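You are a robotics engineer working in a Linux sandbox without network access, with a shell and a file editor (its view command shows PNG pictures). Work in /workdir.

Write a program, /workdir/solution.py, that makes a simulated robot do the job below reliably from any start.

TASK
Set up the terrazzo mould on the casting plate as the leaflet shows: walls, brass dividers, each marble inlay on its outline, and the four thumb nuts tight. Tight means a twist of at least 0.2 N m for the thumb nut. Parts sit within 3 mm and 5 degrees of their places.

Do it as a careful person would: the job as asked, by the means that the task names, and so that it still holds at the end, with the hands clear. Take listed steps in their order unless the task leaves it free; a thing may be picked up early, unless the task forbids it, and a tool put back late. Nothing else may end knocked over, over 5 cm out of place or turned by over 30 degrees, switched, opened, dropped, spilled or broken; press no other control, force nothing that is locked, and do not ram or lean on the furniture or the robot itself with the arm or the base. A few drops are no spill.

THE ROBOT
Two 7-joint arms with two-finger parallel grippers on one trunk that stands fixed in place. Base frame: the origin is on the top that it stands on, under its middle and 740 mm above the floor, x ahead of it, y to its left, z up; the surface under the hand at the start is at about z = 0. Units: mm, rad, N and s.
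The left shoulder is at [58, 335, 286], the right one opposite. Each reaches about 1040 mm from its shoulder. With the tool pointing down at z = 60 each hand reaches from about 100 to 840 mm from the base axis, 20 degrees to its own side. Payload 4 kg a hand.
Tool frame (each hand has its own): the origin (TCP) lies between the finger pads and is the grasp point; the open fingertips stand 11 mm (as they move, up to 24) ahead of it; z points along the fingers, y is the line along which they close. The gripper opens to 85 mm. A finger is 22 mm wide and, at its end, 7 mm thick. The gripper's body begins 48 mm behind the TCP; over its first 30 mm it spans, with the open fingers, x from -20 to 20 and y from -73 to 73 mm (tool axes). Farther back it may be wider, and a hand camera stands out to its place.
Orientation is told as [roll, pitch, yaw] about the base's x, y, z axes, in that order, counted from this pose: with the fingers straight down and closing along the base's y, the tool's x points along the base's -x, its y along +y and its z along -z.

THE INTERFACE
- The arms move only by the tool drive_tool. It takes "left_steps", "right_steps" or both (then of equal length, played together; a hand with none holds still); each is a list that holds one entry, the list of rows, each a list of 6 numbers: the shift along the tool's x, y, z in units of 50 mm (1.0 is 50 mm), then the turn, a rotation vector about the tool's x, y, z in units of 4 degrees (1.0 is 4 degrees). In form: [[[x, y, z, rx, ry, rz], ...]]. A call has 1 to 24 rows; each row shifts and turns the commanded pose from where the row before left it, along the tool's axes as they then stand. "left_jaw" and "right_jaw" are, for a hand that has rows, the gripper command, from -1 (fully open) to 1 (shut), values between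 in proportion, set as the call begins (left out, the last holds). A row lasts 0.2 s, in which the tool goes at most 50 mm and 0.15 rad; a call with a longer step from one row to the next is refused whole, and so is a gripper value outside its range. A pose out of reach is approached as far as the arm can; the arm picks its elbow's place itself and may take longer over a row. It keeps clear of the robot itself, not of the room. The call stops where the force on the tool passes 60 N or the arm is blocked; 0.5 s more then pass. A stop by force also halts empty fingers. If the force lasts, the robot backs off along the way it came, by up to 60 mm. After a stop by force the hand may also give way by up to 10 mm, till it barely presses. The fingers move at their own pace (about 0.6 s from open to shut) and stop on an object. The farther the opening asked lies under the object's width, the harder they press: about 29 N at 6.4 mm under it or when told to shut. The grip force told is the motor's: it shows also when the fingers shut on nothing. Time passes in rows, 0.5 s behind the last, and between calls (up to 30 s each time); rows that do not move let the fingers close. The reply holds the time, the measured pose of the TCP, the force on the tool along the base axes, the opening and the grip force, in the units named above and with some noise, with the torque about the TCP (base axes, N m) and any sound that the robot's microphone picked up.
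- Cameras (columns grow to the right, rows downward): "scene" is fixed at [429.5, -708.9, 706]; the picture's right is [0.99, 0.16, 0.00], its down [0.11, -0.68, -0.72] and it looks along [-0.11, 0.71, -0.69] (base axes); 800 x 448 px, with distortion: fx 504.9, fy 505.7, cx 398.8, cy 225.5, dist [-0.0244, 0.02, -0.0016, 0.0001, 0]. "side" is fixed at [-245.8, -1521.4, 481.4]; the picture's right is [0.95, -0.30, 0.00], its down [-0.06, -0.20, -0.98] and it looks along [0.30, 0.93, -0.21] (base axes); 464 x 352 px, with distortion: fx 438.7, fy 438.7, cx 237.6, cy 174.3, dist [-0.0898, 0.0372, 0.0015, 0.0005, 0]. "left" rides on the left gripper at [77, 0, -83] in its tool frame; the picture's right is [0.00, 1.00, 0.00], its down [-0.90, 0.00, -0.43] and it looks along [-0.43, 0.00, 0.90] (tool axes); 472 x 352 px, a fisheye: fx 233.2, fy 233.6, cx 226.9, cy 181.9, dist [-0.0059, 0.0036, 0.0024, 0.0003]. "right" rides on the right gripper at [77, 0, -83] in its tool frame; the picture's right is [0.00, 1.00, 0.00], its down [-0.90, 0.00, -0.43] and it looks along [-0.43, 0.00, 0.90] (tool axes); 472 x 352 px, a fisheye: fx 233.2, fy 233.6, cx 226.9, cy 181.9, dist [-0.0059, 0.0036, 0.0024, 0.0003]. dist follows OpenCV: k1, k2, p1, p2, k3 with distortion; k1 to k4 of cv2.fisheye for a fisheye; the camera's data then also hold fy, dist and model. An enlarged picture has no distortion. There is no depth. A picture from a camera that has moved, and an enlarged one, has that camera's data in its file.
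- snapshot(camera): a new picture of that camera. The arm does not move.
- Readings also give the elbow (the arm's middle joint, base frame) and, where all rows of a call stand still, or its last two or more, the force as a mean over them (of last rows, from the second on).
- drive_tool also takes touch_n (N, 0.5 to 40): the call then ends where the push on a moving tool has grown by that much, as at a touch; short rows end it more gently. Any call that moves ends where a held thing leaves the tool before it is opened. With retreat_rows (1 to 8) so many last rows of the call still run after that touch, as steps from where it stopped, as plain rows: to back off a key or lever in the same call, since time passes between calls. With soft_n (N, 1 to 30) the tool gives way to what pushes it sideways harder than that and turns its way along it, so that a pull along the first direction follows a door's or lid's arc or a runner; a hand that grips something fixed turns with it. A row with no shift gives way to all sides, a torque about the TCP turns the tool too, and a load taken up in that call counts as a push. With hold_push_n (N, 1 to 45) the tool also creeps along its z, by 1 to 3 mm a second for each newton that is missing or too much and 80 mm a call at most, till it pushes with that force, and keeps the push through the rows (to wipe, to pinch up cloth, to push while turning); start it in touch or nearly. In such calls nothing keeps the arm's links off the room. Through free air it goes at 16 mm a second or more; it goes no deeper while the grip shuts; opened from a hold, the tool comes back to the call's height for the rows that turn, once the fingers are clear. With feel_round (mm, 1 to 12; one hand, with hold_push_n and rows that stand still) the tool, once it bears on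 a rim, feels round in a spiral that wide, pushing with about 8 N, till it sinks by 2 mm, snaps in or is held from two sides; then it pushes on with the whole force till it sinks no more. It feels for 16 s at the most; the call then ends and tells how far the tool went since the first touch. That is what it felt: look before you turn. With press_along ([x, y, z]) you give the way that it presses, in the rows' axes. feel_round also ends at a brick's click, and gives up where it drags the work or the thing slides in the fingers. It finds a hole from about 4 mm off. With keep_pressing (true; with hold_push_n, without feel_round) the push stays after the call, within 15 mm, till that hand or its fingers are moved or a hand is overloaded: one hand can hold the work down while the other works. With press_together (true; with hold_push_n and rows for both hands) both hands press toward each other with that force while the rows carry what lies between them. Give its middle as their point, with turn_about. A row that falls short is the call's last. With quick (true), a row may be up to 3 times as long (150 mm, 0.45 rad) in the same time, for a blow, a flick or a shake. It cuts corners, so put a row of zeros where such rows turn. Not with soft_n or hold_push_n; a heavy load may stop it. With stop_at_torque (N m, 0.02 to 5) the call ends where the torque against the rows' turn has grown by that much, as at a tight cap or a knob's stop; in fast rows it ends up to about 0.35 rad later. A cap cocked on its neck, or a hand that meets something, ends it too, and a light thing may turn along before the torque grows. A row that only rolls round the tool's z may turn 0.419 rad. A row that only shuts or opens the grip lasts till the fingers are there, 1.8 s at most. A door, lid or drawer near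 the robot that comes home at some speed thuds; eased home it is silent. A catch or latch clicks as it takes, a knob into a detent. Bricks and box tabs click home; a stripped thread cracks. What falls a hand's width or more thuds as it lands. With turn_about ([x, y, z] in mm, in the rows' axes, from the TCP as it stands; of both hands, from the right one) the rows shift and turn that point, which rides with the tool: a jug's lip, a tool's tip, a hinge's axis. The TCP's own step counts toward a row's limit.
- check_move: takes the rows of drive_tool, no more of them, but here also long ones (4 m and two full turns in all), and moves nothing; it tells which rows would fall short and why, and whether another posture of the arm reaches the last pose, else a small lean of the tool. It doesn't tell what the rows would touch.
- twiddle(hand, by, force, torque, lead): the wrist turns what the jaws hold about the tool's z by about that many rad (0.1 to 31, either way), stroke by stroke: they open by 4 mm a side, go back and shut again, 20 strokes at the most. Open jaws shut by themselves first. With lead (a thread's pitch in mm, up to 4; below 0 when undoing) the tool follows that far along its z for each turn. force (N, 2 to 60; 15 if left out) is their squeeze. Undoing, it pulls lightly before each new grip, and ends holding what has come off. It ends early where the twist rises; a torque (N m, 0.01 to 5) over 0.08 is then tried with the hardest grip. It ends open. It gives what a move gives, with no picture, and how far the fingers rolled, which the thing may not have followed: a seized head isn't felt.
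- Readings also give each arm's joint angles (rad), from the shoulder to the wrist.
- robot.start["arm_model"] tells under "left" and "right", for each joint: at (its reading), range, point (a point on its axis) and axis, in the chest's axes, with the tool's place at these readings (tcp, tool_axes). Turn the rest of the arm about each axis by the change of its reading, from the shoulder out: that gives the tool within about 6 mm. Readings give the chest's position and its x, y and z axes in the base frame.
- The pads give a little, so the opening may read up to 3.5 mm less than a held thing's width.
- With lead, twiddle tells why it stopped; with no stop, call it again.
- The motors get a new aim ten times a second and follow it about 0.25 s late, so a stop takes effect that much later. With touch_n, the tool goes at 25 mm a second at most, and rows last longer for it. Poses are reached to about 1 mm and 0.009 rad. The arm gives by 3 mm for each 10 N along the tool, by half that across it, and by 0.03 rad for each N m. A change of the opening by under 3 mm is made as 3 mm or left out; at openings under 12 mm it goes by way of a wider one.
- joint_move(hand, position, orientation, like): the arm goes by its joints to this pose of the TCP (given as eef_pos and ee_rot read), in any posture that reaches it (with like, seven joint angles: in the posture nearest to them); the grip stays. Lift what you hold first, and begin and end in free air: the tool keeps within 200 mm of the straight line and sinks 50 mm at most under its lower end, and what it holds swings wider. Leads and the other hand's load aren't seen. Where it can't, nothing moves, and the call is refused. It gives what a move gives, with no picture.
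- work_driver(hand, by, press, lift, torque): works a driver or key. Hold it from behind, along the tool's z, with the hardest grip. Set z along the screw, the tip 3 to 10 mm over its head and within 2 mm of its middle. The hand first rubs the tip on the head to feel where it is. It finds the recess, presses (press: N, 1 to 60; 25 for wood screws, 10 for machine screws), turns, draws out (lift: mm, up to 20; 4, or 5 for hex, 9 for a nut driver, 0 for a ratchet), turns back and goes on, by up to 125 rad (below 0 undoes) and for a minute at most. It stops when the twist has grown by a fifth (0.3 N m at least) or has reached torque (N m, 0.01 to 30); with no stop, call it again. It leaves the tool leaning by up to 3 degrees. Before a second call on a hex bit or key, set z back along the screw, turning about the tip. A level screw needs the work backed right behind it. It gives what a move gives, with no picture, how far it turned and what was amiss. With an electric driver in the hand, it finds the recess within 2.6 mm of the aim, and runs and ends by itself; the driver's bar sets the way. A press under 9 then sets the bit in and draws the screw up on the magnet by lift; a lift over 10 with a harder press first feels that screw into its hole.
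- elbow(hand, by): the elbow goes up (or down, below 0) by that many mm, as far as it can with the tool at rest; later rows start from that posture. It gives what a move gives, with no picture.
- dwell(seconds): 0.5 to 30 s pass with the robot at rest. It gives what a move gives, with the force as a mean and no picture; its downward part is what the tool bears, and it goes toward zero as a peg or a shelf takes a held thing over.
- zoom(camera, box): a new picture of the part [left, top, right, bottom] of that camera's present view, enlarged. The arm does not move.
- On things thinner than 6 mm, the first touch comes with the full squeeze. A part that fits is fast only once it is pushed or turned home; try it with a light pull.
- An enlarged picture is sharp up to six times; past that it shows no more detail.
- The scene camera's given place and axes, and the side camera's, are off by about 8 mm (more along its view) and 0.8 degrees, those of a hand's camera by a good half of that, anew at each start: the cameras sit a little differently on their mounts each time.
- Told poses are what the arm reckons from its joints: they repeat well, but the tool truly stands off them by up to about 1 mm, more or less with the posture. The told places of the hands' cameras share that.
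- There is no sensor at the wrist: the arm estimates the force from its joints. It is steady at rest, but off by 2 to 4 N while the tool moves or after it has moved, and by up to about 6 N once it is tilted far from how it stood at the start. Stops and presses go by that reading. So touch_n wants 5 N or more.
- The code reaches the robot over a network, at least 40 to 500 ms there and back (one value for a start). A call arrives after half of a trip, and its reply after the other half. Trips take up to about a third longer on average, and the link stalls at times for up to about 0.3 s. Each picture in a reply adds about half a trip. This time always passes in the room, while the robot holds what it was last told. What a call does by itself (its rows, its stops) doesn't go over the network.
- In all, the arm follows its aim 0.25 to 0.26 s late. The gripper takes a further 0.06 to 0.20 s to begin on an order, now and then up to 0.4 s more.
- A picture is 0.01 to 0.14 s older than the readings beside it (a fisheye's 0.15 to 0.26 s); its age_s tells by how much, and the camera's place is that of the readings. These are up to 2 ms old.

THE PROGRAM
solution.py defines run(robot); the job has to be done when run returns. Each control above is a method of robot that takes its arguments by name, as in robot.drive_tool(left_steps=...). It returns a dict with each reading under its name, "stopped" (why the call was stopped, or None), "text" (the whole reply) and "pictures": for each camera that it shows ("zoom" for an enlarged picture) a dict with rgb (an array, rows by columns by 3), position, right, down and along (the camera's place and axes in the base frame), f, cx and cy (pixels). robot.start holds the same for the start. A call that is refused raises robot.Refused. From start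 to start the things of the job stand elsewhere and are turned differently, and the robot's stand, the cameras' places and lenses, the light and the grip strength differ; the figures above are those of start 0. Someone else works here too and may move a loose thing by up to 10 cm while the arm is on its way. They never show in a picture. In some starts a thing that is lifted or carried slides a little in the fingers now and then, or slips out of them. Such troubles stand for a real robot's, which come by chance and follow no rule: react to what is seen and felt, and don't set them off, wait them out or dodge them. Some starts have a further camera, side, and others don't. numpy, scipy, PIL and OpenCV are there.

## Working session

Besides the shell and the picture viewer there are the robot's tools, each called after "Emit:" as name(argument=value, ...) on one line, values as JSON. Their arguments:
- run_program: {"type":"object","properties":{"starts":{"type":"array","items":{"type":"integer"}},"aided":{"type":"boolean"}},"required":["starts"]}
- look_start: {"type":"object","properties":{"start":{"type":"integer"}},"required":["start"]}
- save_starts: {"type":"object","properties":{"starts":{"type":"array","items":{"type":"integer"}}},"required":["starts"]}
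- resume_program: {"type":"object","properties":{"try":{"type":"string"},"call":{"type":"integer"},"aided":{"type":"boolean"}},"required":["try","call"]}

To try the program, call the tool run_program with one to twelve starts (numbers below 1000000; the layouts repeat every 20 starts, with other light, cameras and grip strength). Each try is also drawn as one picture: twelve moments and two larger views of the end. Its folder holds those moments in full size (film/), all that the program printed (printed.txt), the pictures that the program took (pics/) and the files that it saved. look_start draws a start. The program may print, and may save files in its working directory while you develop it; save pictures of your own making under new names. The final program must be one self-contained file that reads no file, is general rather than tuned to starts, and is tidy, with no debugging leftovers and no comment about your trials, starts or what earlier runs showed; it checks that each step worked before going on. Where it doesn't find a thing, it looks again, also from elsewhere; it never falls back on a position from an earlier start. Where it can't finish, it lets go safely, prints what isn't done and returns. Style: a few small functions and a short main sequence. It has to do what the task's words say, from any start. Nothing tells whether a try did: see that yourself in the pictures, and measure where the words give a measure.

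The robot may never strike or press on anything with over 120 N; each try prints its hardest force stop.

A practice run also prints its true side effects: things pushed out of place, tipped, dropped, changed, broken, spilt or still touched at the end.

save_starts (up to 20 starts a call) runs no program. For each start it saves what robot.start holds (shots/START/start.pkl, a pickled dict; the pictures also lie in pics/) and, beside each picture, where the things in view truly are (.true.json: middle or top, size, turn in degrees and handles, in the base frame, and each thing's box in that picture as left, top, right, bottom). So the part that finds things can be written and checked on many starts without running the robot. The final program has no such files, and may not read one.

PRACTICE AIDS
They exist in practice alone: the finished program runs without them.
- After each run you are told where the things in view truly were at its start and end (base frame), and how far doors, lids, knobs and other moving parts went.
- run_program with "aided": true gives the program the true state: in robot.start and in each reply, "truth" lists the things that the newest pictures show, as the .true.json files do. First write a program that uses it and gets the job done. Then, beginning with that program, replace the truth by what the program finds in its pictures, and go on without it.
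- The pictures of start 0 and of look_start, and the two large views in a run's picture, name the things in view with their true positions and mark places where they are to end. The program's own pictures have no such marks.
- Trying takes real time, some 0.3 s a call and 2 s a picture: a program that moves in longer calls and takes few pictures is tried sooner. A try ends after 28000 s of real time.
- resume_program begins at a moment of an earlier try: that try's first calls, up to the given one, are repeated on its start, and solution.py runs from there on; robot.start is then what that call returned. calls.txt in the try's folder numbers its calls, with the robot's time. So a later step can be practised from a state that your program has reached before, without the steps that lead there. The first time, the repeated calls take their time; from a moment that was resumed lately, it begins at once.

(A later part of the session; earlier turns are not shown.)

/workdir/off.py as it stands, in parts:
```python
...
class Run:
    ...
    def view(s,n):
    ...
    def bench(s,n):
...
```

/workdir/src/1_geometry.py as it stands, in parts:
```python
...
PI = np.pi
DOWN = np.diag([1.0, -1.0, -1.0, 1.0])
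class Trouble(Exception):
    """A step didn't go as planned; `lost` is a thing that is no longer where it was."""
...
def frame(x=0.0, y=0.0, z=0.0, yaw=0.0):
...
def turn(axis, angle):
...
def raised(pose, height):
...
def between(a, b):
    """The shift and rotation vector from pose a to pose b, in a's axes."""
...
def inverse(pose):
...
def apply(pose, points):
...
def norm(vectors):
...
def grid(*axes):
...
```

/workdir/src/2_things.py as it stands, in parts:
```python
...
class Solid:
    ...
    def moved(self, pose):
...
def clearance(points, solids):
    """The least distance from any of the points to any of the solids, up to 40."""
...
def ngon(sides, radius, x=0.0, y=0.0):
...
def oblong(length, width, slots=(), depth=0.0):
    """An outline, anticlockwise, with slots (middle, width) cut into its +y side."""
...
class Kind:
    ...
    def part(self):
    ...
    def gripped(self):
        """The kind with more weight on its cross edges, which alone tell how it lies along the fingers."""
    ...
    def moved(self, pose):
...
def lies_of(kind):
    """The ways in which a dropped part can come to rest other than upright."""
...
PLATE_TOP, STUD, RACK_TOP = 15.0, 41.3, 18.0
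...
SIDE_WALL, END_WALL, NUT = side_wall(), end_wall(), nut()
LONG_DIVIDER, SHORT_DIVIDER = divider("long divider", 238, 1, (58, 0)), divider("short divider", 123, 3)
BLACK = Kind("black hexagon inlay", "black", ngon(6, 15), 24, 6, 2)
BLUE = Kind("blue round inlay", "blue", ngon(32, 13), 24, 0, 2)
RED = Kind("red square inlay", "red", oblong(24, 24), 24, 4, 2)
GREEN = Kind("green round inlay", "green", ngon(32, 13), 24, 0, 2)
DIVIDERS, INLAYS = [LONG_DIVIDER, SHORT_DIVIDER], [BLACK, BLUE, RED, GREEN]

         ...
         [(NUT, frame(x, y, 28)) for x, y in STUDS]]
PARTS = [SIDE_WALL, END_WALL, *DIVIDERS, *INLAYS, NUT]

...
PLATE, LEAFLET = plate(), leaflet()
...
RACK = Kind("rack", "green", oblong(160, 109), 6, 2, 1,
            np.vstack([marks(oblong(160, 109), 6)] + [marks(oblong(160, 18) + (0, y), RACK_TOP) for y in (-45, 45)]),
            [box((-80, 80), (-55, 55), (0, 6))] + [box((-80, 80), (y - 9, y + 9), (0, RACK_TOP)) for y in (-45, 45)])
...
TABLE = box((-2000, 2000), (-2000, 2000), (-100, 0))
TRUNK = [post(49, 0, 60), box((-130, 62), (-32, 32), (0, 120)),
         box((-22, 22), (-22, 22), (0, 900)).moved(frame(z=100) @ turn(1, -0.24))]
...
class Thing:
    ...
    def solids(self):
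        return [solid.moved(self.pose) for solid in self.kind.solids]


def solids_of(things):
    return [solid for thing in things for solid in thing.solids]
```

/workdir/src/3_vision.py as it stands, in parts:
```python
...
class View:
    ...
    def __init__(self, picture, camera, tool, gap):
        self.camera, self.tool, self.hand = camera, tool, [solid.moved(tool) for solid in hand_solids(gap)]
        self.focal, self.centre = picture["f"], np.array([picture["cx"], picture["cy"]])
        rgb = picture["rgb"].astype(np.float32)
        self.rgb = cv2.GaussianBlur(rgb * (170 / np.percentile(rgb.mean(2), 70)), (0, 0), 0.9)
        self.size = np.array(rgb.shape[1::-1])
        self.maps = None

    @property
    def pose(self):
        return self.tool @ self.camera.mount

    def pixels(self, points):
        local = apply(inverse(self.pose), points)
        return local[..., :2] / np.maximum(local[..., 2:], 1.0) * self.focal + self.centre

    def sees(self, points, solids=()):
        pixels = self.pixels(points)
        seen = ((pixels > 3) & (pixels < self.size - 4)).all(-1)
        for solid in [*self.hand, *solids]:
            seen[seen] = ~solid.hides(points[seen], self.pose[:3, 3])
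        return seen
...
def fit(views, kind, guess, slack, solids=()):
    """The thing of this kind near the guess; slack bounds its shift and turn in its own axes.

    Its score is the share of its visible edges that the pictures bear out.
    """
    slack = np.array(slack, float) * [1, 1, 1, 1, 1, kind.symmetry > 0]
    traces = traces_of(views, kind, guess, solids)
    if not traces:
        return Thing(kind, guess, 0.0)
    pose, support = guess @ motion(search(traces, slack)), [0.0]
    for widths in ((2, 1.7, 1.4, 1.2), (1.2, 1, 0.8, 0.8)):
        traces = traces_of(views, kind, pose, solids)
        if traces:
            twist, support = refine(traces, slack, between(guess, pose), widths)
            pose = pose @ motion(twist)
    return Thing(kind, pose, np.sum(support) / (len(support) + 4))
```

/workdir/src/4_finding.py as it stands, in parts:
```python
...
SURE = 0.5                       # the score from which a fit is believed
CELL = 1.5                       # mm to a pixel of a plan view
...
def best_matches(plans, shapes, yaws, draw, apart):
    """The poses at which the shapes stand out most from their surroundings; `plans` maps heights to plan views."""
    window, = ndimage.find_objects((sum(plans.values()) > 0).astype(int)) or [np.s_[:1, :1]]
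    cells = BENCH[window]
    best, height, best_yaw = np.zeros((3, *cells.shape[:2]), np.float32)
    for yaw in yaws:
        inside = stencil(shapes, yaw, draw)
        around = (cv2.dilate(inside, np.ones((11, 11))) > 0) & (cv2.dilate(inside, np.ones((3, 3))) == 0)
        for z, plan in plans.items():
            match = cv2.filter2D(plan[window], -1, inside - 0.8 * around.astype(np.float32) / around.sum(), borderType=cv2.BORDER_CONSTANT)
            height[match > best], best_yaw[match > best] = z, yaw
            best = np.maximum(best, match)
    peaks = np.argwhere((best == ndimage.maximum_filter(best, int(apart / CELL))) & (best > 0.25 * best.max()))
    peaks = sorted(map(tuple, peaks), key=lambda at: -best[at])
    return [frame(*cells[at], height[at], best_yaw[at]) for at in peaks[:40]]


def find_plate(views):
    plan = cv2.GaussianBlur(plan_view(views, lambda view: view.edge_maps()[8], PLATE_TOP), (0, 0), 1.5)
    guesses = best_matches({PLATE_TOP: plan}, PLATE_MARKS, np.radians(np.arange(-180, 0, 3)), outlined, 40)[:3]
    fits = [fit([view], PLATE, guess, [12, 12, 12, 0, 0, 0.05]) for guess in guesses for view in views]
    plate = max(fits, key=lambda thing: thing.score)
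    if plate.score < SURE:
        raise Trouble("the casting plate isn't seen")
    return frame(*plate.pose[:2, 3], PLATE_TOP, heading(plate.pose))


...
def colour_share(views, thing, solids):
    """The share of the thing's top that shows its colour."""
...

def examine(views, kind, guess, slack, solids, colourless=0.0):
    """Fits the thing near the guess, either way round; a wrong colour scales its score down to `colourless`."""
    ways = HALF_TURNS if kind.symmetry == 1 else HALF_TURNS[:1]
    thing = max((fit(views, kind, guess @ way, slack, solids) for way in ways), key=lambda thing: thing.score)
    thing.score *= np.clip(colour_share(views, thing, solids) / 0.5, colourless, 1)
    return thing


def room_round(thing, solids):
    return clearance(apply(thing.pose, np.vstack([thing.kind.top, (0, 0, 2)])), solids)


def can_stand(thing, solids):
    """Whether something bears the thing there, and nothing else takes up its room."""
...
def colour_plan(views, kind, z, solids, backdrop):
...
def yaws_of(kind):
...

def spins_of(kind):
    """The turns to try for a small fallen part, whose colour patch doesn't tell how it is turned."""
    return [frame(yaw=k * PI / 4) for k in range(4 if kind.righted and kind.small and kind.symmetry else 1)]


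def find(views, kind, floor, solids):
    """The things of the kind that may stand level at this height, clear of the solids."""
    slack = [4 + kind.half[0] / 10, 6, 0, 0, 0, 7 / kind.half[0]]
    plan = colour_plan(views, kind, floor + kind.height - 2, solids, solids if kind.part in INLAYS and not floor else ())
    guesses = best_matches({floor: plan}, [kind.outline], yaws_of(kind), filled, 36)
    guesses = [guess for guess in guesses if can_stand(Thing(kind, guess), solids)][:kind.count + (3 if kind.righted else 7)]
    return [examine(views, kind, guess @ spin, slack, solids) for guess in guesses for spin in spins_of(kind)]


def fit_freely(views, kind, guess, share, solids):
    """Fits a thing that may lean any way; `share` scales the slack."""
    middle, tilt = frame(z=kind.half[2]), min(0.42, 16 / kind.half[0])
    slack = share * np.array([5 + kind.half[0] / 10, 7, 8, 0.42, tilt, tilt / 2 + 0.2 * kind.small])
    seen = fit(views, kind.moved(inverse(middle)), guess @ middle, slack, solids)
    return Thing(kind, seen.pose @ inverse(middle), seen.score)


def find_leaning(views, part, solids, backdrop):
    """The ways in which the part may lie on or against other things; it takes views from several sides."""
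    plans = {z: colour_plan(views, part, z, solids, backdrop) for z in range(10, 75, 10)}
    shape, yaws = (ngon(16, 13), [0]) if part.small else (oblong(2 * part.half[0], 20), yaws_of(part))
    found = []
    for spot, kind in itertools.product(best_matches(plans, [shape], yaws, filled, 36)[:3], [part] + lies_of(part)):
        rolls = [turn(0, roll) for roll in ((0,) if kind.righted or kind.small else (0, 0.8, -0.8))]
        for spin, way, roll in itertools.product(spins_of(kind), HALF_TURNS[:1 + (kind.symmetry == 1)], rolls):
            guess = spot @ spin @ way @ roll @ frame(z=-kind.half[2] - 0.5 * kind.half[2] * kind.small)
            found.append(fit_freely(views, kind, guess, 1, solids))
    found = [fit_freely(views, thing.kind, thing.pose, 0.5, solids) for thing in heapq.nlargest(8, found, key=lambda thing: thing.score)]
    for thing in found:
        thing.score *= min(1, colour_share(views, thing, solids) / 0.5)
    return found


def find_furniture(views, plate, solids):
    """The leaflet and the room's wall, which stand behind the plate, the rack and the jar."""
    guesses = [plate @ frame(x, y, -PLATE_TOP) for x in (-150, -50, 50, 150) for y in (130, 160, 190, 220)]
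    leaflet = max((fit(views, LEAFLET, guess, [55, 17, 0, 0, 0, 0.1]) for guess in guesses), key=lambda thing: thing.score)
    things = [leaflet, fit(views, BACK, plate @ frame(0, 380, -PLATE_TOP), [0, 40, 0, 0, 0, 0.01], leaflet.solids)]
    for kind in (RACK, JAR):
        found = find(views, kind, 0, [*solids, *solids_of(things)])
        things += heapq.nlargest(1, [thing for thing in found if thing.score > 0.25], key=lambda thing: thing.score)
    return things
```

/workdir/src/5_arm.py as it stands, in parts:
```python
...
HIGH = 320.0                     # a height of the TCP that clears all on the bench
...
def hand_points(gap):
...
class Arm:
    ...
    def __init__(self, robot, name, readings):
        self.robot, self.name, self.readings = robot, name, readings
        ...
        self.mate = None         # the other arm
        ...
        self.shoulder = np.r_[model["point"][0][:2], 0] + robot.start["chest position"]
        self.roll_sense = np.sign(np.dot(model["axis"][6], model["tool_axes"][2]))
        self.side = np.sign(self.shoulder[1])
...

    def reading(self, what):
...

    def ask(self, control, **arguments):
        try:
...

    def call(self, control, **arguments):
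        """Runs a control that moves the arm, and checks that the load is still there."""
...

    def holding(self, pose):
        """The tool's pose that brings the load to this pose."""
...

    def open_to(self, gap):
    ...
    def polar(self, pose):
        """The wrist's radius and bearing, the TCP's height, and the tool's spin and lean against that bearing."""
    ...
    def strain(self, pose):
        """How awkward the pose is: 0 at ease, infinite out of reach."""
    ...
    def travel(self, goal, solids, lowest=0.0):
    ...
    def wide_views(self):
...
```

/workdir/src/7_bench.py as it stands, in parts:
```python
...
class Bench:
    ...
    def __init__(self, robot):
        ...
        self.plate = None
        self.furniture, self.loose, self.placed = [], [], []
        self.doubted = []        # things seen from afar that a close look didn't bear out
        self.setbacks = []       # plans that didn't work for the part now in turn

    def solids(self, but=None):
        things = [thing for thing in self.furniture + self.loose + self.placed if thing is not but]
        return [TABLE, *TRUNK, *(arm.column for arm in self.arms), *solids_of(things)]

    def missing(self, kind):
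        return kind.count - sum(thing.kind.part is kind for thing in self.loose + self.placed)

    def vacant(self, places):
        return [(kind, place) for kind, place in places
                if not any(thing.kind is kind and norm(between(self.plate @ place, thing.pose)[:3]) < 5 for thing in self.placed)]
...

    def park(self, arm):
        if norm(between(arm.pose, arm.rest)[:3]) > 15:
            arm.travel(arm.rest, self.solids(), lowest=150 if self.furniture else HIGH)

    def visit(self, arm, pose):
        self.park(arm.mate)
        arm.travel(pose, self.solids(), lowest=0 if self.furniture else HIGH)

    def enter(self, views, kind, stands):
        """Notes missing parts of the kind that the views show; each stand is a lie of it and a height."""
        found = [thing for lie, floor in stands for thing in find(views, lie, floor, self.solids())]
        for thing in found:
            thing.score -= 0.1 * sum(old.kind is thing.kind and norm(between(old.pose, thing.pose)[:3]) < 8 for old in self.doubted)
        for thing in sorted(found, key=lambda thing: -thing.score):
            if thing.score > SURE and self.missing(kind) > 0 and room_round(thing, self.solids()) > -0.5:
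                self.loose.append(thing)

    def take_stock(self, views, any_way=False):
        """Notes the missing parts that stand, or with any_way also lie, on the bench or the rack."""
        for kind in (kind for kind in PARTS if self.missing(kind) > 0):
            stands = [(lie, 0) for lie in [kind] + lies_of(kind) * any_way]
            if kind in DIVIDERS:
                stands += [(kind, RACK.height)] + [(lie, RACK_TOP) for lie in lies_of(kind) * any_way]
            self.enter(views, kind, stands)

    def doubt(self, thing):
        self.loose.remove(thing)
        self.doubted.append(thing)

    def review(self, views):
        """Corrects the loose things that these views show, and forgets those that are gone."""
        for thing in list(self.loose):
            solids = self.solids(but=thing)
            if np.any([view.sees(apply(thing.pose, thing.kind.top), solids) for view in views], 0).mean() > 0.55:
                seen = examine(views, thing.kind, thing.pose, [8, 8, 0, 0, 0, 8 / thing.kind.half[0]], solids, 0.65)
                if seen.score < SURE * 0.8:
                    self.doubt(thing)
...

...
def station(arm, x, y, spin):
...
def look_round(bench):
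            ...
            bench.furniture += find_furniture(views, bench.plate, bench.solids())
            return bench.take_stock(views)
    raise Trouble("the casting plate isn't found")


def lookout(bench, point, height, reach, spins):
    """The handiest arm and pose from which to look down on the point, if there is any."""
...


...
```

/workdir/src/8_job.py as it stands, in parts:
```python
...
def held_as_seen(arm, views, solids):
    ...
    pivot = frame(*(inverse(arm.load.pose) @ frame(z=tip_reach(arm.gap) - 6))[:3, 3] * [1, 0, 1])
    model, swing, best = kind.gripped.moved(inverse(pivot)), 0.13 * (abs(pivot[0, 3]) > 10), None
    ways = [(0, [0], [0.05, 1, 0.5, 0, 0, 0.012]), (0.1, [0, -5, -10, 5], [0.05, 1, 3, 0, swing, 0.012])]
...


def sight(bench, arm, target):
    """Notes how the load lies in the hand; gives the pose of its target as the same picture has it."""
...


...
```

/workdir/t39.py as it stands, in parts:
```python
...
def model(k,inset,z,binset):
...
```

View /workdir/v/a.png

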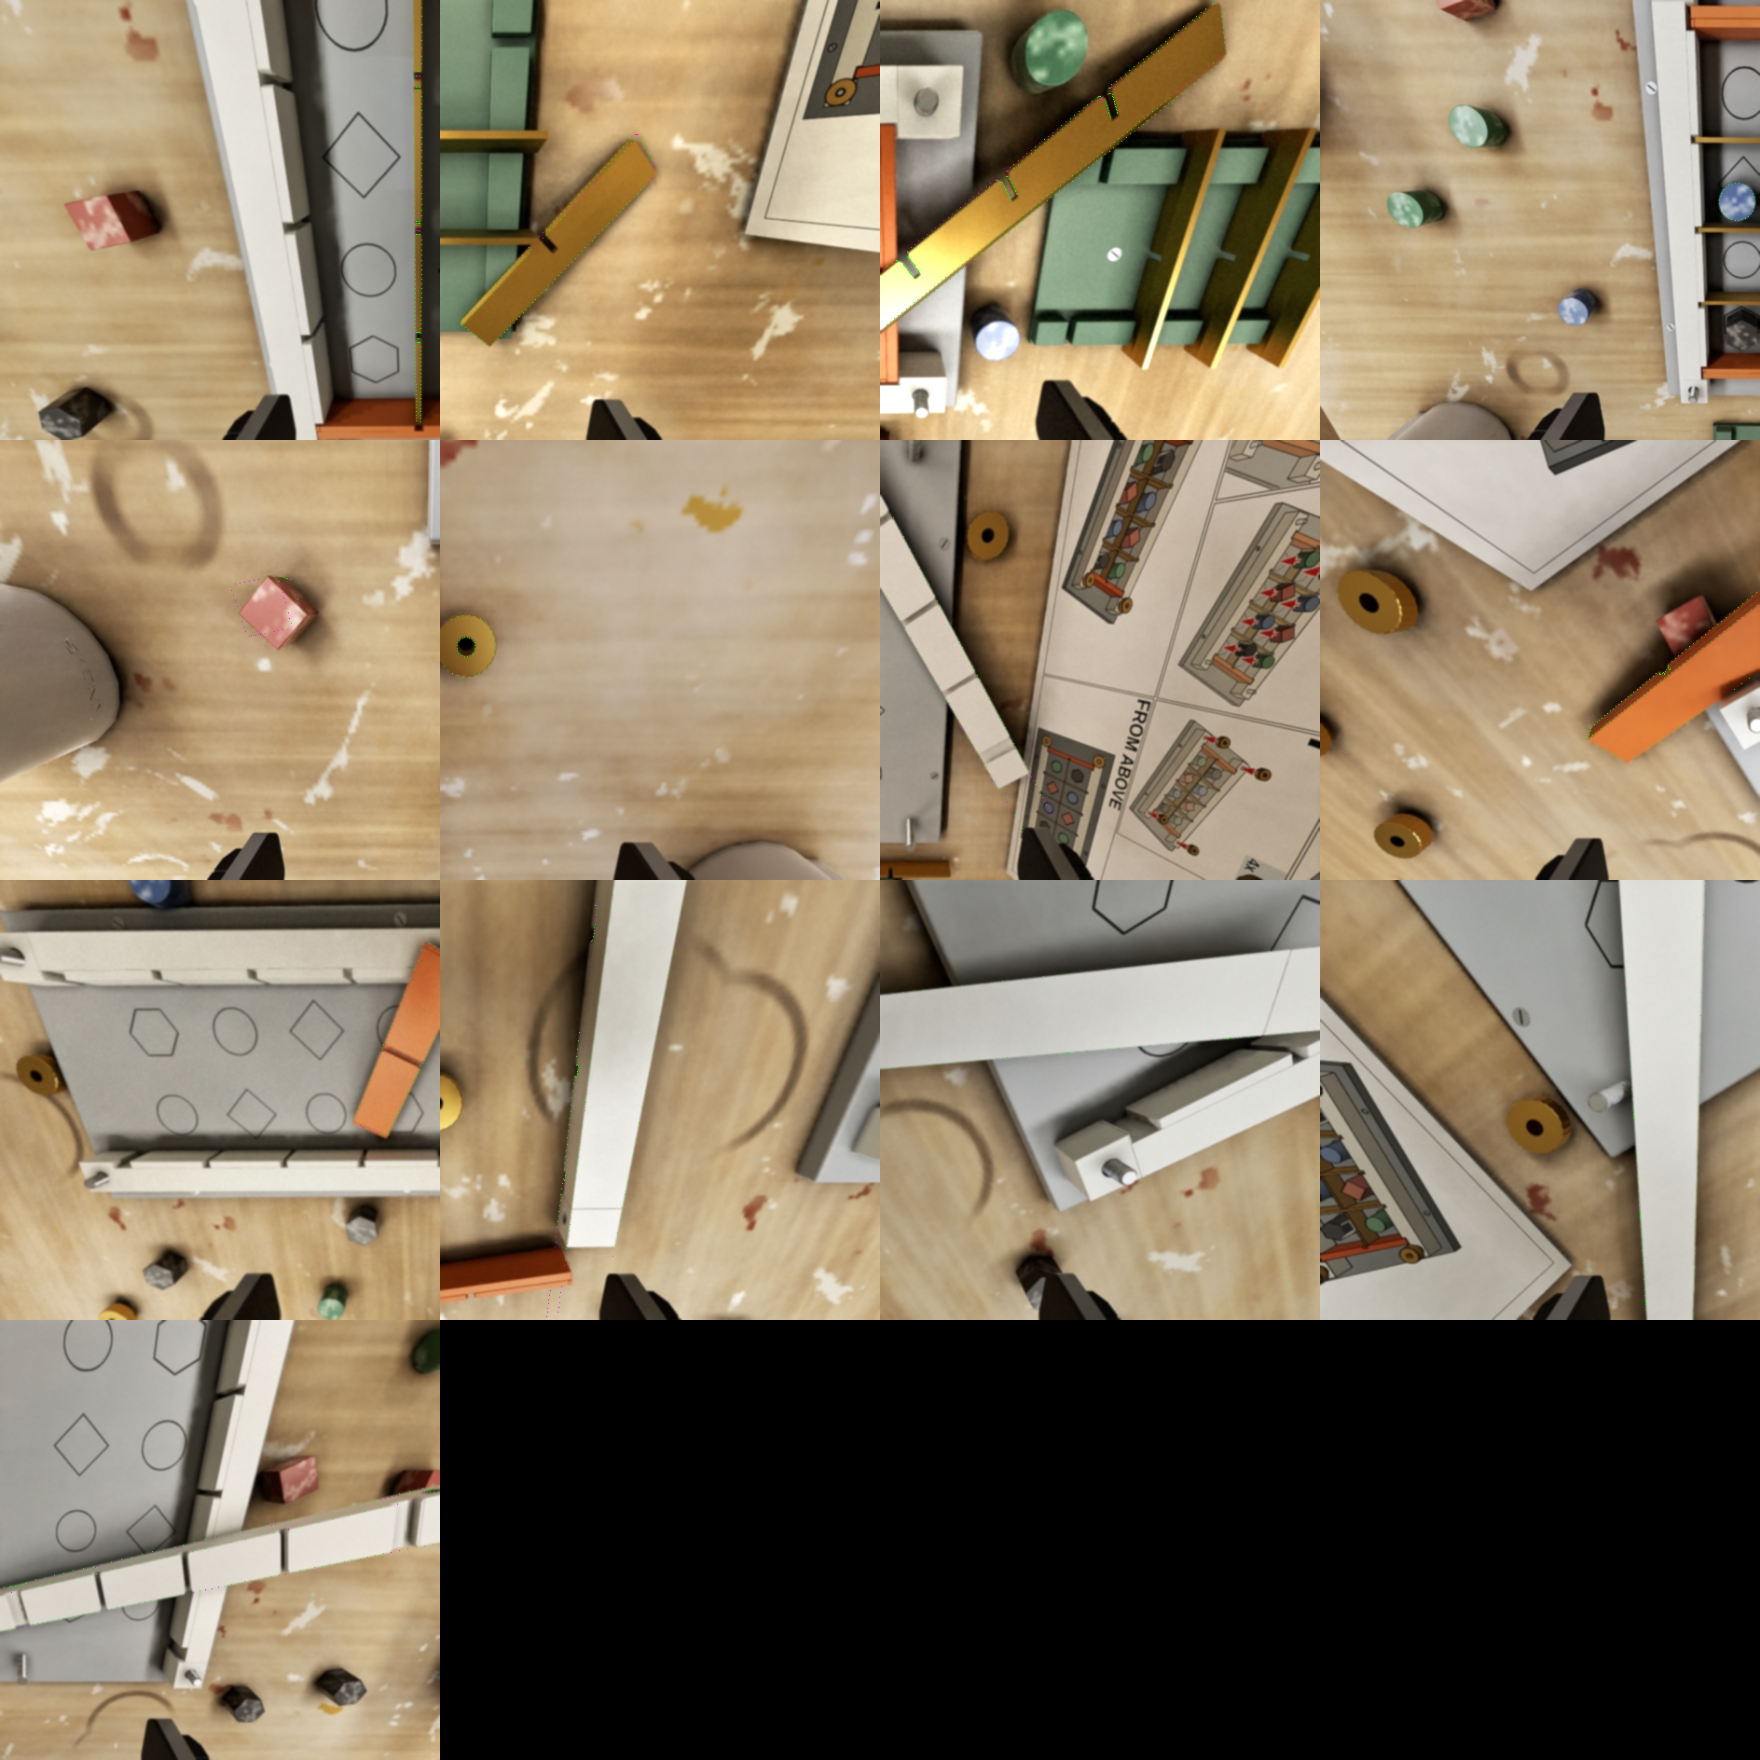

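```bash
cd /workdir && python - <<'E'
def sub(f,a,b):
    s=open(f).read(); assert s.count(a)==1,(f,a,s.count(a)); open(f,'w').write(s.replace(a,b))
def between_(f,a,b,new):
    s=open(f).read(); i=s.index(a); j=s.index(b,i) if b else len(s); open(f,'w').write(s[:i]+new+s[j:])
between_('src/4_finding.py','def spins_of','def find_furniture','''def find(views, kind, floor, solids):
    """The things of the kind that may stand level at this height, clear of the solids."""
    slack = [4 + kind.half[0] / 10, 6, 0, 0, 0, 7 / kind.half[0]]
    plan = colour_plan(views, kind, floor + kind.height - 2, solids, solids if kind.part in INLAYS and not floor else ())
    guesses = best_matches({floor: plan}, [kind.outline], yaws_of(kind), filled, 36)
    guesses = [guess for guess in guesses if can_stand(Thing(kind, guess), solids)][:kind.count + (3 if kind.righted else 7)]
    spins = np.arange(4) * PI / 4 if kind.righted and kind.small and kind.symmetry else [0]
    found = [examine(views, kind, guess @ frame(yaw=spin), slack, solids) for guess in guesses for spin in spins]
    return [thing for thing in found if room_round(thing, solids) > -0.5]


def fit_leaning(views, model, guess, slack, solids):
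    """Fits a thing that may lean; it turns about its middle, where the guess is given."""
    middle = frame(z=model.half[2])
    seen = fit(views, model.moved(inverse(middle)), guess, slack, solids)
    return Thing(model, seen.pose, seen.score * share_in_view(views, Thing(model, seen.pose @ inverse(middle)), solids))


def lean_at(views, kind, spots, spin, solids):
    """The best fit near the spots of a thing that may lean, first for its long edges, then along its length."""
    tilt, length = min(0.42, 20 / kind.half[0]), kind.half[0]
    slack = np.array([5 + length / 10, 7, 8, 0.42, tilt, tilt / 2 + 0.2 * kind.small])
    rolls = (0,) if kind.righted or kind.small else (0, 0.8, -0.8)
    thing = best(fit_leaning(views, kind, spot @ frame(yaw=spin) @ turn(0, roll), slack, solids) for spot in spots for roll in rolls)
    slides = [0] if kind.small or thing.score < 0.3 else np.linspace(-0.9, 0.9, 7) * length
    thing = best(fit_leaning(views, kind.gripped, thing.pose @ frame(slide), slack * [1.2, 0.2, 0.2, 0.2, 0.1, 0.1], solids) for slide in slides)
    thing = fit_leaning(views, kind, thing.pose, slack / 3, solids)
    return Thing(kind, thing.pose @ frame(z=-kind.half[2]), thing.score)


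def find_leaning(views, part, solids, backdrop):
    """The ways in which the part may lie on or against other things; this takes views from several sides."""
    plans = {z: colour_plan(views, part, z + 6 * part.small, solids, backdrop) for z in range(10, 75, 10)}
    shape, yaws = (ngon(16, 13), [0]) if part.small else (oblong(2 * part.half[0], 20), yaws_of(part))
    spots, found = best_matches(plans, [shape], yaws, filled, 36)[:3], []
    for kind in [part] + lies_of(part):
        for spin in np.arange(0, 2 * PI / (kind.symmetry or 24), 0.7 if kind.small else PI) if spots else ():
            thing = lean_at(views, kind, spots, spin, solids)
            thing.score *= min(1, colour_share(views, thing, solids) / 0.5) * (0.95 - 0.15 * np.arccos(min(1, thing.pose[2, 2])))
            spine = apply(thing.pose, grid(np.linspace(-0.8, 0.8, 9) * kind.half[0], [0], [max(5.5, kind.half[2])]))
            if np.median([clearance(point, solids) for point in spine]) > 3:
                found.append(thing)
    return found


''')
sub('src/4_finding.py','''def examine(views''','''def share_in_view(views, thing, solids):
    points = apply(thing.pose, thing.kind.top * [1.2, 1, 1])
    return np.any([view.sees(points, solids) for view in views], 0).mean()


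def best(things):
    return max(things, key=lambda thing: thing.score)


def examine(views''')
s=open('src/4_finding.py').read()
s=s.replace("thing = max((fit(views, kind, guess @ way, slack, solids) for way in ways), key=lambda thing: thing.score)","thing = best(fit(views, kind, guess @ way, slack, solids) for way in ways)")
s=s.replace('''    fits = [fit([view], PLATE, guess, [12, 12, 12, 0, 0, 0.05]) for guess in guesses for view in views]
    plate = max(fits, key=lambda thing: thing.score)
''','''    plate = best(fit([view], PLATE, guess, [12, 12, 12, 0, 0, 0.05]) for guess in guesses for view in views)
''')
s=s.replace("leaflet = max((fit(views, LEAFLET, guess, [55, 17, 0, 0, 0, 0.1]) for guess in guesses), key=lambda thing: thing.score)","leaflet = best(fit(views, LEAFLET, guess, [55, 17, 0, 0, 0, 0.1]) for guess in guesses)")
s=s.replace('''    best, height, best_yaw =''','''    top, height, top_yaw =''').replace('''height[match > best], best_yaw[match > best] = z, yaw
            best = np.maximum(best, match)''','''height[match > top], top_yaw[match > top] = z, yaw
            top = np.maximum(top, match)''').replace("(best == ndimage.maximum_filter(best, int(apart / CELL))) & (best > 0.25 * best.max())","(top == ndimage.maximum_filter(top, int(apart / CELL))) & (top > 0.25 * top.max())").replace("-best[at]","-top[at]").replace("best_yaw[at]","top_yaw[at]")
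# move best() up to the vision part
s=s.replace('''def best(things):
    return max(things, key=lambda thing: thing.score)


''','')
open('src/4_finding.py','w').write(s)
s=open('src/3_vision.py').read()
s=s.replace('''    return Thing(kind, pose, np.sum(support) / (len(support) + 4))
''','''    return Thing(kind, pose, np.sum(support) / (len(support) + 4))


def best(things):
    """The thing with the highest score; its score is 0 if there is none."""
    return max(things, key=lambda thing: thing.score, default=Thing(None, frame(), 0.0))
''')
open('src/3_vision.py','w').write(s)
between_('src/8_job.py','    model, swing, best = kind.gripped','def sight(','''    model, swing, thing = kind.gripped.moved(inverse(pivot)), 0.13 * (abs(pivot[0, 3]) > 10), None
    ways = [(0, [0], [0.05, 1, 0.5, 0, 0, 0.012]), (0.1, [0, -5, -10, 5], [0.05, 1, 3, 0, swing, 0.012])]
    for margin, rises, slack in ways if kind.small else ways + [(0.2, [0, -5], [3, 1.5, 3, 0, 0.13, 0.015])]:
        seen = best(fit(views, model, raised(pose @ pivot, rise), slack, solids) for rise in rises)
        if thing is None or seen.score > thing.score + margin:
            thing = Thing(kind, seen.pose @ inverse(pivot), seen.score)
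    return thing


''')
E
sed -i 's/F\[:4\]/F[:3]/' t61.py
python t61.py 017_0 017_1 017_2 017_3 017_4 017_6 017_9 017_18 2>&1 | sed -E 's/\.0([],) ])/\1/g; s/, / /g; s/\. +/ /g' | cut -c1-200
```

```text
017_0 0 long divider 6 views 15s [([384 -1 27] 90 0)]
     long divider 0.71 [385 -1 27.] rpy [-4 -0 90.] tilt 4 room 1.9
     long divider/0 0.54 [455 -0 44.] rpy [-10 -0 90.] tilt 100 room 1.4
017_1 0 short divider 2 views 4s [([459 -319 12] 47 99)]
     short divider/0 0.69 [ 459 -319 13.] rpy [  10 -9 -133.] tilt 80 room -0.2
     short divider 0.59 [ 459 -317 16.] rpy [-72 10 46.] tilt 73 room 4.3
     short divider/0 0.11 [ 561 -257 22.] rpy [-37 -5 97.] tilt 127 room 3.9
017_2 0 long divider 6 views 14s [([418 -382 29] -54 81)]
     long divider/0 0.75 [ 418 -383 29.] rpy [  9 13 -54.] tilt 81 room 2.7
     long divider 0.18 [ 318 -241 50.] rpy [-44 -0 90.] tilt 44 room -0.3
017_3 0 blue round inlay 6 views 5s [([352 -81 27] 168 0)]
     blue round inlay 0.87 [352 -81 26.] rpy [ 1 -1 -0.] tilt 1 room 0.9
     blue round inlay/0 0.49 [353 -81 27.] rpy [-2 -1 60.] tilt 89 room 0.9
     blue round inlay/0 0.46 [353 -82 28.] rpy [-15 11 155.] tilt 101 room 3.2
017_3 1 red square inlay 2 views 1s [([210 -297 12] -46 180)]
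     red square inlay 0.81 [ 210 -297 10.] rpy [-0 -1 45.] tilt 1 room 0.3
     red square inlay 0.81 [ 210 -297 10.] rpy [-0 -1 45.] tilt 1 room 0.1
     red square inlay 0.41 [ 205 -294 11.] rpy [-2 -2 9.] tilt 3 room 0.6
017_3 2 thumb nut 2 views 4s []
     thumb nut 0.83 [252 159 9.] rpy [ 8 -3 -0.] tilt 8 room 1.9
     thumb nut/1 0.70 [255 160 16.] rpy [  -1 -34 -145.] tilt 24 room 5.5
     thumb nut/1 0.69 [254 160 18.] rpy [  -5 -32 -134.] tilt 27 room 7.3
017_4 0 side wall 6 views 21s [([460 -53 27] 122 90)]
     side wall/1 0.73 [460 -53 26.] rpy [  1 -0 -58.] tilt 89 room 1.4
     side wall/1 0.73 [460 -53 26.] rpy [ -1 0 122.] tilt 91 room 1.4
     side wall/0 0.41 [ 492 -103 37.] rpy [  3 5 122.] tilt 93 room 13.2
017_6 0 end wall 6 views 10s [([479 167 24] -82 69)]
     end wall/1 0.80 [479 165 24.] rpy [ 23 -13 -83.] tilt 68 room 6.3
     end wall/1 0.80 [479 165 24.] rpy [-22 13 97.] tilt 111 room 6.2
     end wall 0.70 [479 165 24.] rpy [-67 -13 -83.] tilt 68 room 4.3
017_9 0 end wall 6 views 10s [([399 -241 36] -27 97)]
     end wall/1 0.78 [ 399 -241 36.] rpy [ -5 13 153.] tilt 95 room 9.6
     end wall/1 0.76 [ 399 -241 37.] rpy [  5 -13 -27.] tilt 85 room 9.9
     end wall/0 0.72 [ 398 -241 36.] rpy [  5 -14 -27.] tilt 95 room 9.5
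017_18 0 side wall 2 views 9s [([402 140 12] -179 90)]
     side wall/1 0.51 [285 137 11.] rpy [  -0 0 -179.] tilt 90 room 0.9
     side wall/1 0.47 [401 139 11.] rpy [-0 -0 1.] tilt 90 room 1.4
     side wall 0.19 [339 141 26.] rpy [-65 -4 179.] tilt 65 room 18.9
017_18 1 side wall 2 views 12s [([409 33 25] 65 92)]
     side wall/1 0.66 [405 28 12.] rpy [-3 -3 64.] tilt 93 room 1.7
     side wall/1 0.66 [407 28 18.] rpy [   2 0 -115.] tilt 88 room 7.7
     side wall/0 0.35 [405 31 10.] rpy [  -3 3 -116.] tilt 87 room 0.2
017_18 2 side wall 2 views 10s [([455 30 26] 55 93)]
     side wall/1 0.59 [461 40 28.] rpy [-5 5 55.] tilt 95 room 18.0
     side wall/1 0.58 [445 13 31.] rpy [  15 -5 -125.] tilt 75 room 6.1
     side wall 0.30 [469 49 28.] rpy [77 5 55.] tilt 78 room 4.8
017_18 3 side wall 4 views 16s [([342 -101 52] 16 93)]
     side wall/1 0.61 [ 342 -102 53.] rpy [ 2 10 16.] tilt 88 room 13.7
     side wall/1 0.58 [ 342 -102 54.] rpy [  -3 -10 -164.] tilt 93 room 13.8
     side wall/0 0.51 [ 342 -101 53.] rpy [ 3 10 17.] tilt 93 room 14.3
```

```bash
cd /workdir && cat > ed.py <<'E'
def sub(f,a,b):
    f='/workdir/src/'+[x for x in __import__('os').listdir('/workdir/src') if x.startswith(str(f))][0] if isinstance(f,int) else f
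    s=open(f).read(); assert s.count(a)==1,(f,a,s.count(a)); open(f,'w').write(s.replace(a,b))
def span(f,a,b,new):
    f='/workdir/src/'+[x for x in __import__('os').listdir('/workdir/src') if x.startswith(str(f))][0] if isinstance(f,int) else f
    s=open(f).read(); i=s.index(a); j=s.index(b,i) if b else len(s); open(f,'w').write(s[:i]+new+s[j:])
E
python - <<'E'
from ed import *
sub(2,"DIVIDERS, INLAYS = [LONG_DIVIDER, SHORT_DIVIDER], [BLACK, BLUE, RED, GREEN]","WALLS, DIVIDERS, INLAYS = [SIDE_WALL, END_WALL], [LONG_DIVIDER, SHORT_DIVIDER], [BLACK, BLUE, RED, GREEN]")
sub(2,"PARTS = [SIDE_WALL, END_WALL, *DIVIDERS, *INLAYS, NUT]","PARTS = [*WALLS, *DIVIDERS, *INLAYS, NUT]")
sub(2,'''        return [solid.moved(self.pose) for solid in self.kind.solids]
''','''        return [solid.moved(self.pose) for solid in self.kind.solids]

    @property
    def lengthwise(self):
        return (self.pose @ self.kind.rest)[:3, 0]
''')
span(4,'def share_in_view','def room_round','''def share_in_view(views, thing, solids):
    points = apply(thing.pose, thing.kind.top * [1.2, 1, 1])
    return np.any([view.sees(points, solids) for view in views], 0).mean()


def wholeness(views, thing, solids):
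    """A factor for the score of a thing that is seen only in part."""
    return min(1, share_in_view(views, thing, solids) / 0.85)


def examine(views, kind, guess, slack, solids, colourless=0.0):
    """Fits the thing near the guess; a wrong colour scales its score down to `colourless`."""
    thing = fit(views, kind, guess, slack, solids)
    thing.score *= np.clip(colour_share(views, thing, solids) / 0.5, colourless, 1)
    return thing


''')
span(4,'def find(views','def find_furniture','''def spins_of(kind, step):
    """Turns about z, this far apart, that change how the kind looks."""
    return [frame(yaw=spin) for spin in np.arange(0, 2 * PI / (kind.symmetry or 24) - 0.01, step)]


def find(views, kind, floor, solids):
    """The things of the kind that may stand level at this height, clear of the solids."""
    slack = [4 + kind.half[0] / 10, 6, 0, 0, 0, 7 / kind.half[0]]
    plan = colour_plan(views, kind, floor + kind.height - 2, solids, solids if kind.part in INLAYS and not floor else ())
    guesses = best_matches({floor: plan}, [kind.outline], yaws_of(kind), filled, 36)
    guesses = [guess for guess in guesses if can_stand(Thing(kind, guess), solids)][:kind.count + (3 if kind.righted else 7)]
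    spins = spins_of(kind, PI / 4 if kind.righted and kind.small else PI)
    found = [examine(views, kind, guess @ spin, slack, solids) for guess in guesses for spin in spins]
    return [replace(thing, score=thing.score * wholeness(views, thing, solids)) for thing in found if room_round(thing, solids) > -0.5]


def fit_leaning(views, kind, guess, slack, solids):
    """Fits a thing that may lean. The guess and the result are poses of its middle."""
    middle = frame(z=kind.half[2])
    seen = fit(views, kind.moved(inverse(middle)), guess, slack, solids)
    return Thing(kind, seen.pose, seen.score * wholeness(views, Thing(kind, seen.pose @ inverse(middle)), solids))


def lean_at(views, kind, spots, solids):
    """The best fit near the spots: first by the thing's long edges, then along its length."""
    tilt, length = min(0.42, 20 / kind.half[0]), kind.half[0]
    slack = np.array([5 + length / 10, 7, 8, 0.42, tilt, tilt / 2 + 0.2 * kind.small])
    rolls = (0,) if kind.righted or kind.small else (0, 0.8, -0.8)
    thing = best(fit_leaning(views, kind, spot @ turn(0, roll), slack, solids) for spot in spots for roll in rolls)
    slides = [0] if kind.small or thing.score < 0.3 else np.linspace(-0.9, 0.9, 7) * length
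    thing = best(fit_leaning(views, kind.gripped, thing.pose @ frame(slide), slack * [1.2, 0.2, 0.2, 0.2, 0.1, 0.1], solids)
                 for slide in slides)
    thing = fit_leaning(views, kind, thing.pose, slack / 3, solids)
    thing = Thing(kind, thing.pose @ frame(z=-kind.half[2]), thing.score * (0.95 - 0.15 * np.arccos(min(1, thing.pose[2, 2]))))
    return replace(thing, score=thing.score * min(1, colour_share(views, thing, solids) / 0.5))


def elbow_room(thing, solids):
    """The clearance of most of the thing's middle line."""
    line = apply(thing.pose, grid(np.linspace(-0.8, 0.8, 9), [0], [1]) * thing.kind.half)
    return np.median([clearance(point, solids) for point in line])


def find_leaning(views, part, solids, others):
    """The ways in which the part may lie on or against the solids and other things; it takes views from several sides."""
    alike = solids_of(thing for thing in others if thing.kind.colour == part.colour)
    plans = {z: colour_plan(views, part, z + 6 * part.small, solids, alike) for z in range(10, 75, 10)}
    shape, yaws = (ngon(16, 13), [0]) if part.small else (oblong(2 * part.half[0], 20), yaws_of(part))
    spots = best_matches(plans, [shape], yaws, filled, 36)[:3]
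    found = [lean_at(views, kind, [spot @ spin for spot in spots], solids)
             for kind in [part] + lies_of(part) for spin in spins_of(kind, 0.7 if kind.small else PI) if spots]
    parts = solids_of(thing for thing in others if thing.kind.part in PARTS)
    return [thing for thing in found if elbow_room(thing, solids) > -1 and elbow_room(thing, parts) > 4]


''')
span(7,'        self.doubted = []','    def missing','''        self.doubted = []        # things seen from afar that a close look didn't bear out
        self.setbacks = []       # plans that didn't work for the part now in turn
        self.lost = None         # the part that went missing last, as it lay before

    @property
    def things(self):
        return self.furniture + self.loose + self.placed

    def solids(self, but=None):
        return [TABLE, *TRUNK, *(arm.column for arm in self.arms), *solids_of(thing for thing in self.things if thing is not but)]

''')
span(7,'    def park(self','    def doubt(self','''    def park(self, arm):
        if norm(between(arm.pose, arm.rest)[:3]) > 15:
            arm.travel(arm.rest, self.solids(), lowest=150 if self.furniture else HIGH)
        if arm.wound:
            arm.unwind()

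    def make_way(self, arm):
        self.park(arm.mate)
        if arm.wound:
            self.park(arm)

    def visit(self, arm, pose):
        self.make_way(arm)
        arm.travel(pose, self.solids(), lowest=0 if self.furniture else HIGH)

    def belief(self, thing):
        """A found thing's score, less what speaks against it. A fallen wall's top is told by how it pointed before."""
        doubts = sum(old.kind is thing.kind and norm(between(old.pose, thing.pose)[:3]) < 8 for old in self.doubted)
        if thing.kind.righted in WALLS and self.lost and self.lost.kind.part is thing.kind.part:
            doubts += thing.lengthwise @ self.lost.lengthwise < 0
        return thing.score - 0.1 * doubts

    def enter(self, found):
        """Notes the likeliest of the things found as loose parts, as far as such are missing."""
        known = len(self.loose)
        for thing in sorted(found, key=self.belief, reverse=True):
            if self.belief(thing) > SURE and self.missing(thing.kind.part) > 0 and room_round(thing, solids_of(self.loose[known:])) > -0.5:
                self.loose.append(thing)

    def find_level(self, views, part, any_way):
        """The ways in which the part may stand, or with any_way also lie, on the bench, the rack or the plate."""
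        stands = [(kind, floor) for kind in [part] + lies_of(part) for floor in (0, PLATE_TOP)] if any_way else [(part, 0)]
        stands += [(part, RACK.height)] * (part in DIVIDERS)
        return [thing for kind, floor in stands for thing in find(views, kind, floor, self.solids())]

''')
sub(7,'''            if np.any([view.sees(apply(thing.pose, thing.kind.top), solids) for view in views], 0).mean() > 0.55:
                seen = examine(views, thing.kind, thing.pose, [8, 8, 0, 0, 0, 8 / thing.kind.half[0]], solids, 0.65)
''','''            if share_in_view(views, thing, solids) > 0.5:
                kind = thing.kind
                ways = [frame()] if kind.righted in WALLS or thing.pose[2, 2] < 0.999 else spins_of(kind, PI)
                seen = best(examine(views, kind, thing.pose @ way, [8, 8, 0, 0, 0, 8 / kind.half[0]], solids, 0.65) for way in ways)
''')
sub(7,'''            return bench.take_stock(views)
''','''            for part in PARTS:
                bench.enter(bench.find_level(views, part, any_way=False))
            return
''')
span(7,'def lookout',None,'''def lookout(bench, point, height, spin):
    """The handiest arm and pose from which to look down on the point, if there is any."""
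    stops = [(arm, frame(*point[:2], height + rise, spin + swing) @ frame(-back) @ DOWN, abs(back) + rise + 30 * abs(swing))
             for arm in bench.arms for back, rise, swing in grid((0, 50, -50, 100), (0, 70), (0, 0.6, -0.6))]
    stops = [(cost + norm(between(arm.pose, pose)[:3]) / 4, arm, pose) for arm, pose, cost in stops
             if arm.strain(pose) < 2 and clearance(apply(pose, hand_points(85)), bench.solids()) > 20]
    return [stop[1:] for stop in heapq.nsmallest(1, stops, key=lambda stop: stop[0])]


def look_from(bench, arm, pose):
    with contextlib.suppress(Trouble):
        bench.visit(arm, pose)
    arm.open_to(85)
    return arm.wide_views()


def search_round(bench, part, point, height):
    """Looks at the point from three sides, which shows the part however it lies."""
    views = [view for spin in (-2.1, 0, 2.1) for stop in lookout(bench, point, height, spin) for view in look_from(bench, *stop)]
    if views:
        yield bench.find_level(views, part, any_way=True) + find_leaning(views, part, bench.solids(), bench.things)


def search_bench(bench, part, spin):
    for arm in bench.arms:
        stops = [station(arm, x, y, spin) for x, y in ((330, 110), (560, 330), (330, 560), (480, 60))]
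        views = [view for stop in stops if arm.strain(stop) < np.inf for view in look_from(bench, arm, stop)]
        yield bench.find_level(views, part, any_way=True)


def look_for(bench, part):
    """Looks from one place after another, first where it was lost, till a missing part of the kind is found."""
    low, wanted = 140 + part.half[0] / 2, bench.missing(part)
    points = [apply(thing.pose, [x, 0, 0]) for thing in bench.furniture for x in {PLATE: (-70, 70), RACK: (0,)}.get(thing.kind, ())]
    searches = [search_bench(bench, part, 0.3), *(search_round(bench, part, point, low) for point in points),
                search_bench(bench, part, -1.2), search_bench(bench, part, 2.2)]
    if bench.lost and bench.lost.kind.part is part:
        searches = [search_round(bench, part, bench.lost.pose[:3, 3], height) for height in (low, 290)] + searches
    for found in itertools.chain(*searches):
        bench.enter(found)
        if bench.missing(part) < wanted:
            return
    bench.doubted.clear()
    raise Trouble(f"a {part.name} isn't found")
''')
sub(5,'''        self.roll_sense = np''','''        self.swing_sense = np.sign(model["axis"][0][2])
        self.roll_sense = np''')
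sub(5,'''    def ask(self''','''    @property
    def wound(self):
        """Whether the upper arm has turned so far about itself that the first joint may run into its end."""
        return abs(self.reading("joint angles")[2]) > 1.2 and not self.load

    def ask(self''')
sub(5,'''    def holding(self''','''    def unwind(self):
        joints = self.reading("joint angles")
        like = [self.swing_sense * self.polar(self.pose)[1], 0, 0, joints[3], 0, *joints[5:]]
        self.call("joint_move", hand=self.name, position=self.reading("eef_pos"), orientation=self.reading("ee_rot"),
                  like=[float(angle) for angle in like])

    def holding(self''')
E
grep -n "take_stock\|\.enter\|look_for\|examine" src/*.py *_tail.py t35.py
```

```text
src/4_finding.py:132:def examine(views, kind, guess, slack, solids, colourless=0.0):
src/4_finding.py:169:    found = [examine(views, kind, guess @ spin, slack, solids) for guess in guesses for spin in spins]
src/7_bench.py:81:                seen = best(examine(views, kind, thing.pose @ way, [8, 8, 0, 0, 0, 8 / kind.half[0]], solids, 0.65) for way in ways)
src/7_bench.py:140:                bench.enter(bench.find_level(views, part, any_way=False))
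src/7_bench.py:175:def look_for(bench, part):
src/7_bench.py:184:        bench.enter(found)
src/8_job.py:49:        look_for(bench, kind)
src/8_job.py:291:                    look_for(bench, trouble.lost.kind.part, trouble.lost)
dev_tail.py:83:look_for = _lookfail(look_for)
dev_tail.py:84:_wrap('look_for', _looking)
topple_tail.py:27:                if trouble.lost: look_for(b, kind, trouble.lost)
t35.py:1:# surveys with the new take_stock
t35.py:6:    b.furniture+=find_furniture(views,b.plate,b.solids()); b.take_stock(views)
```

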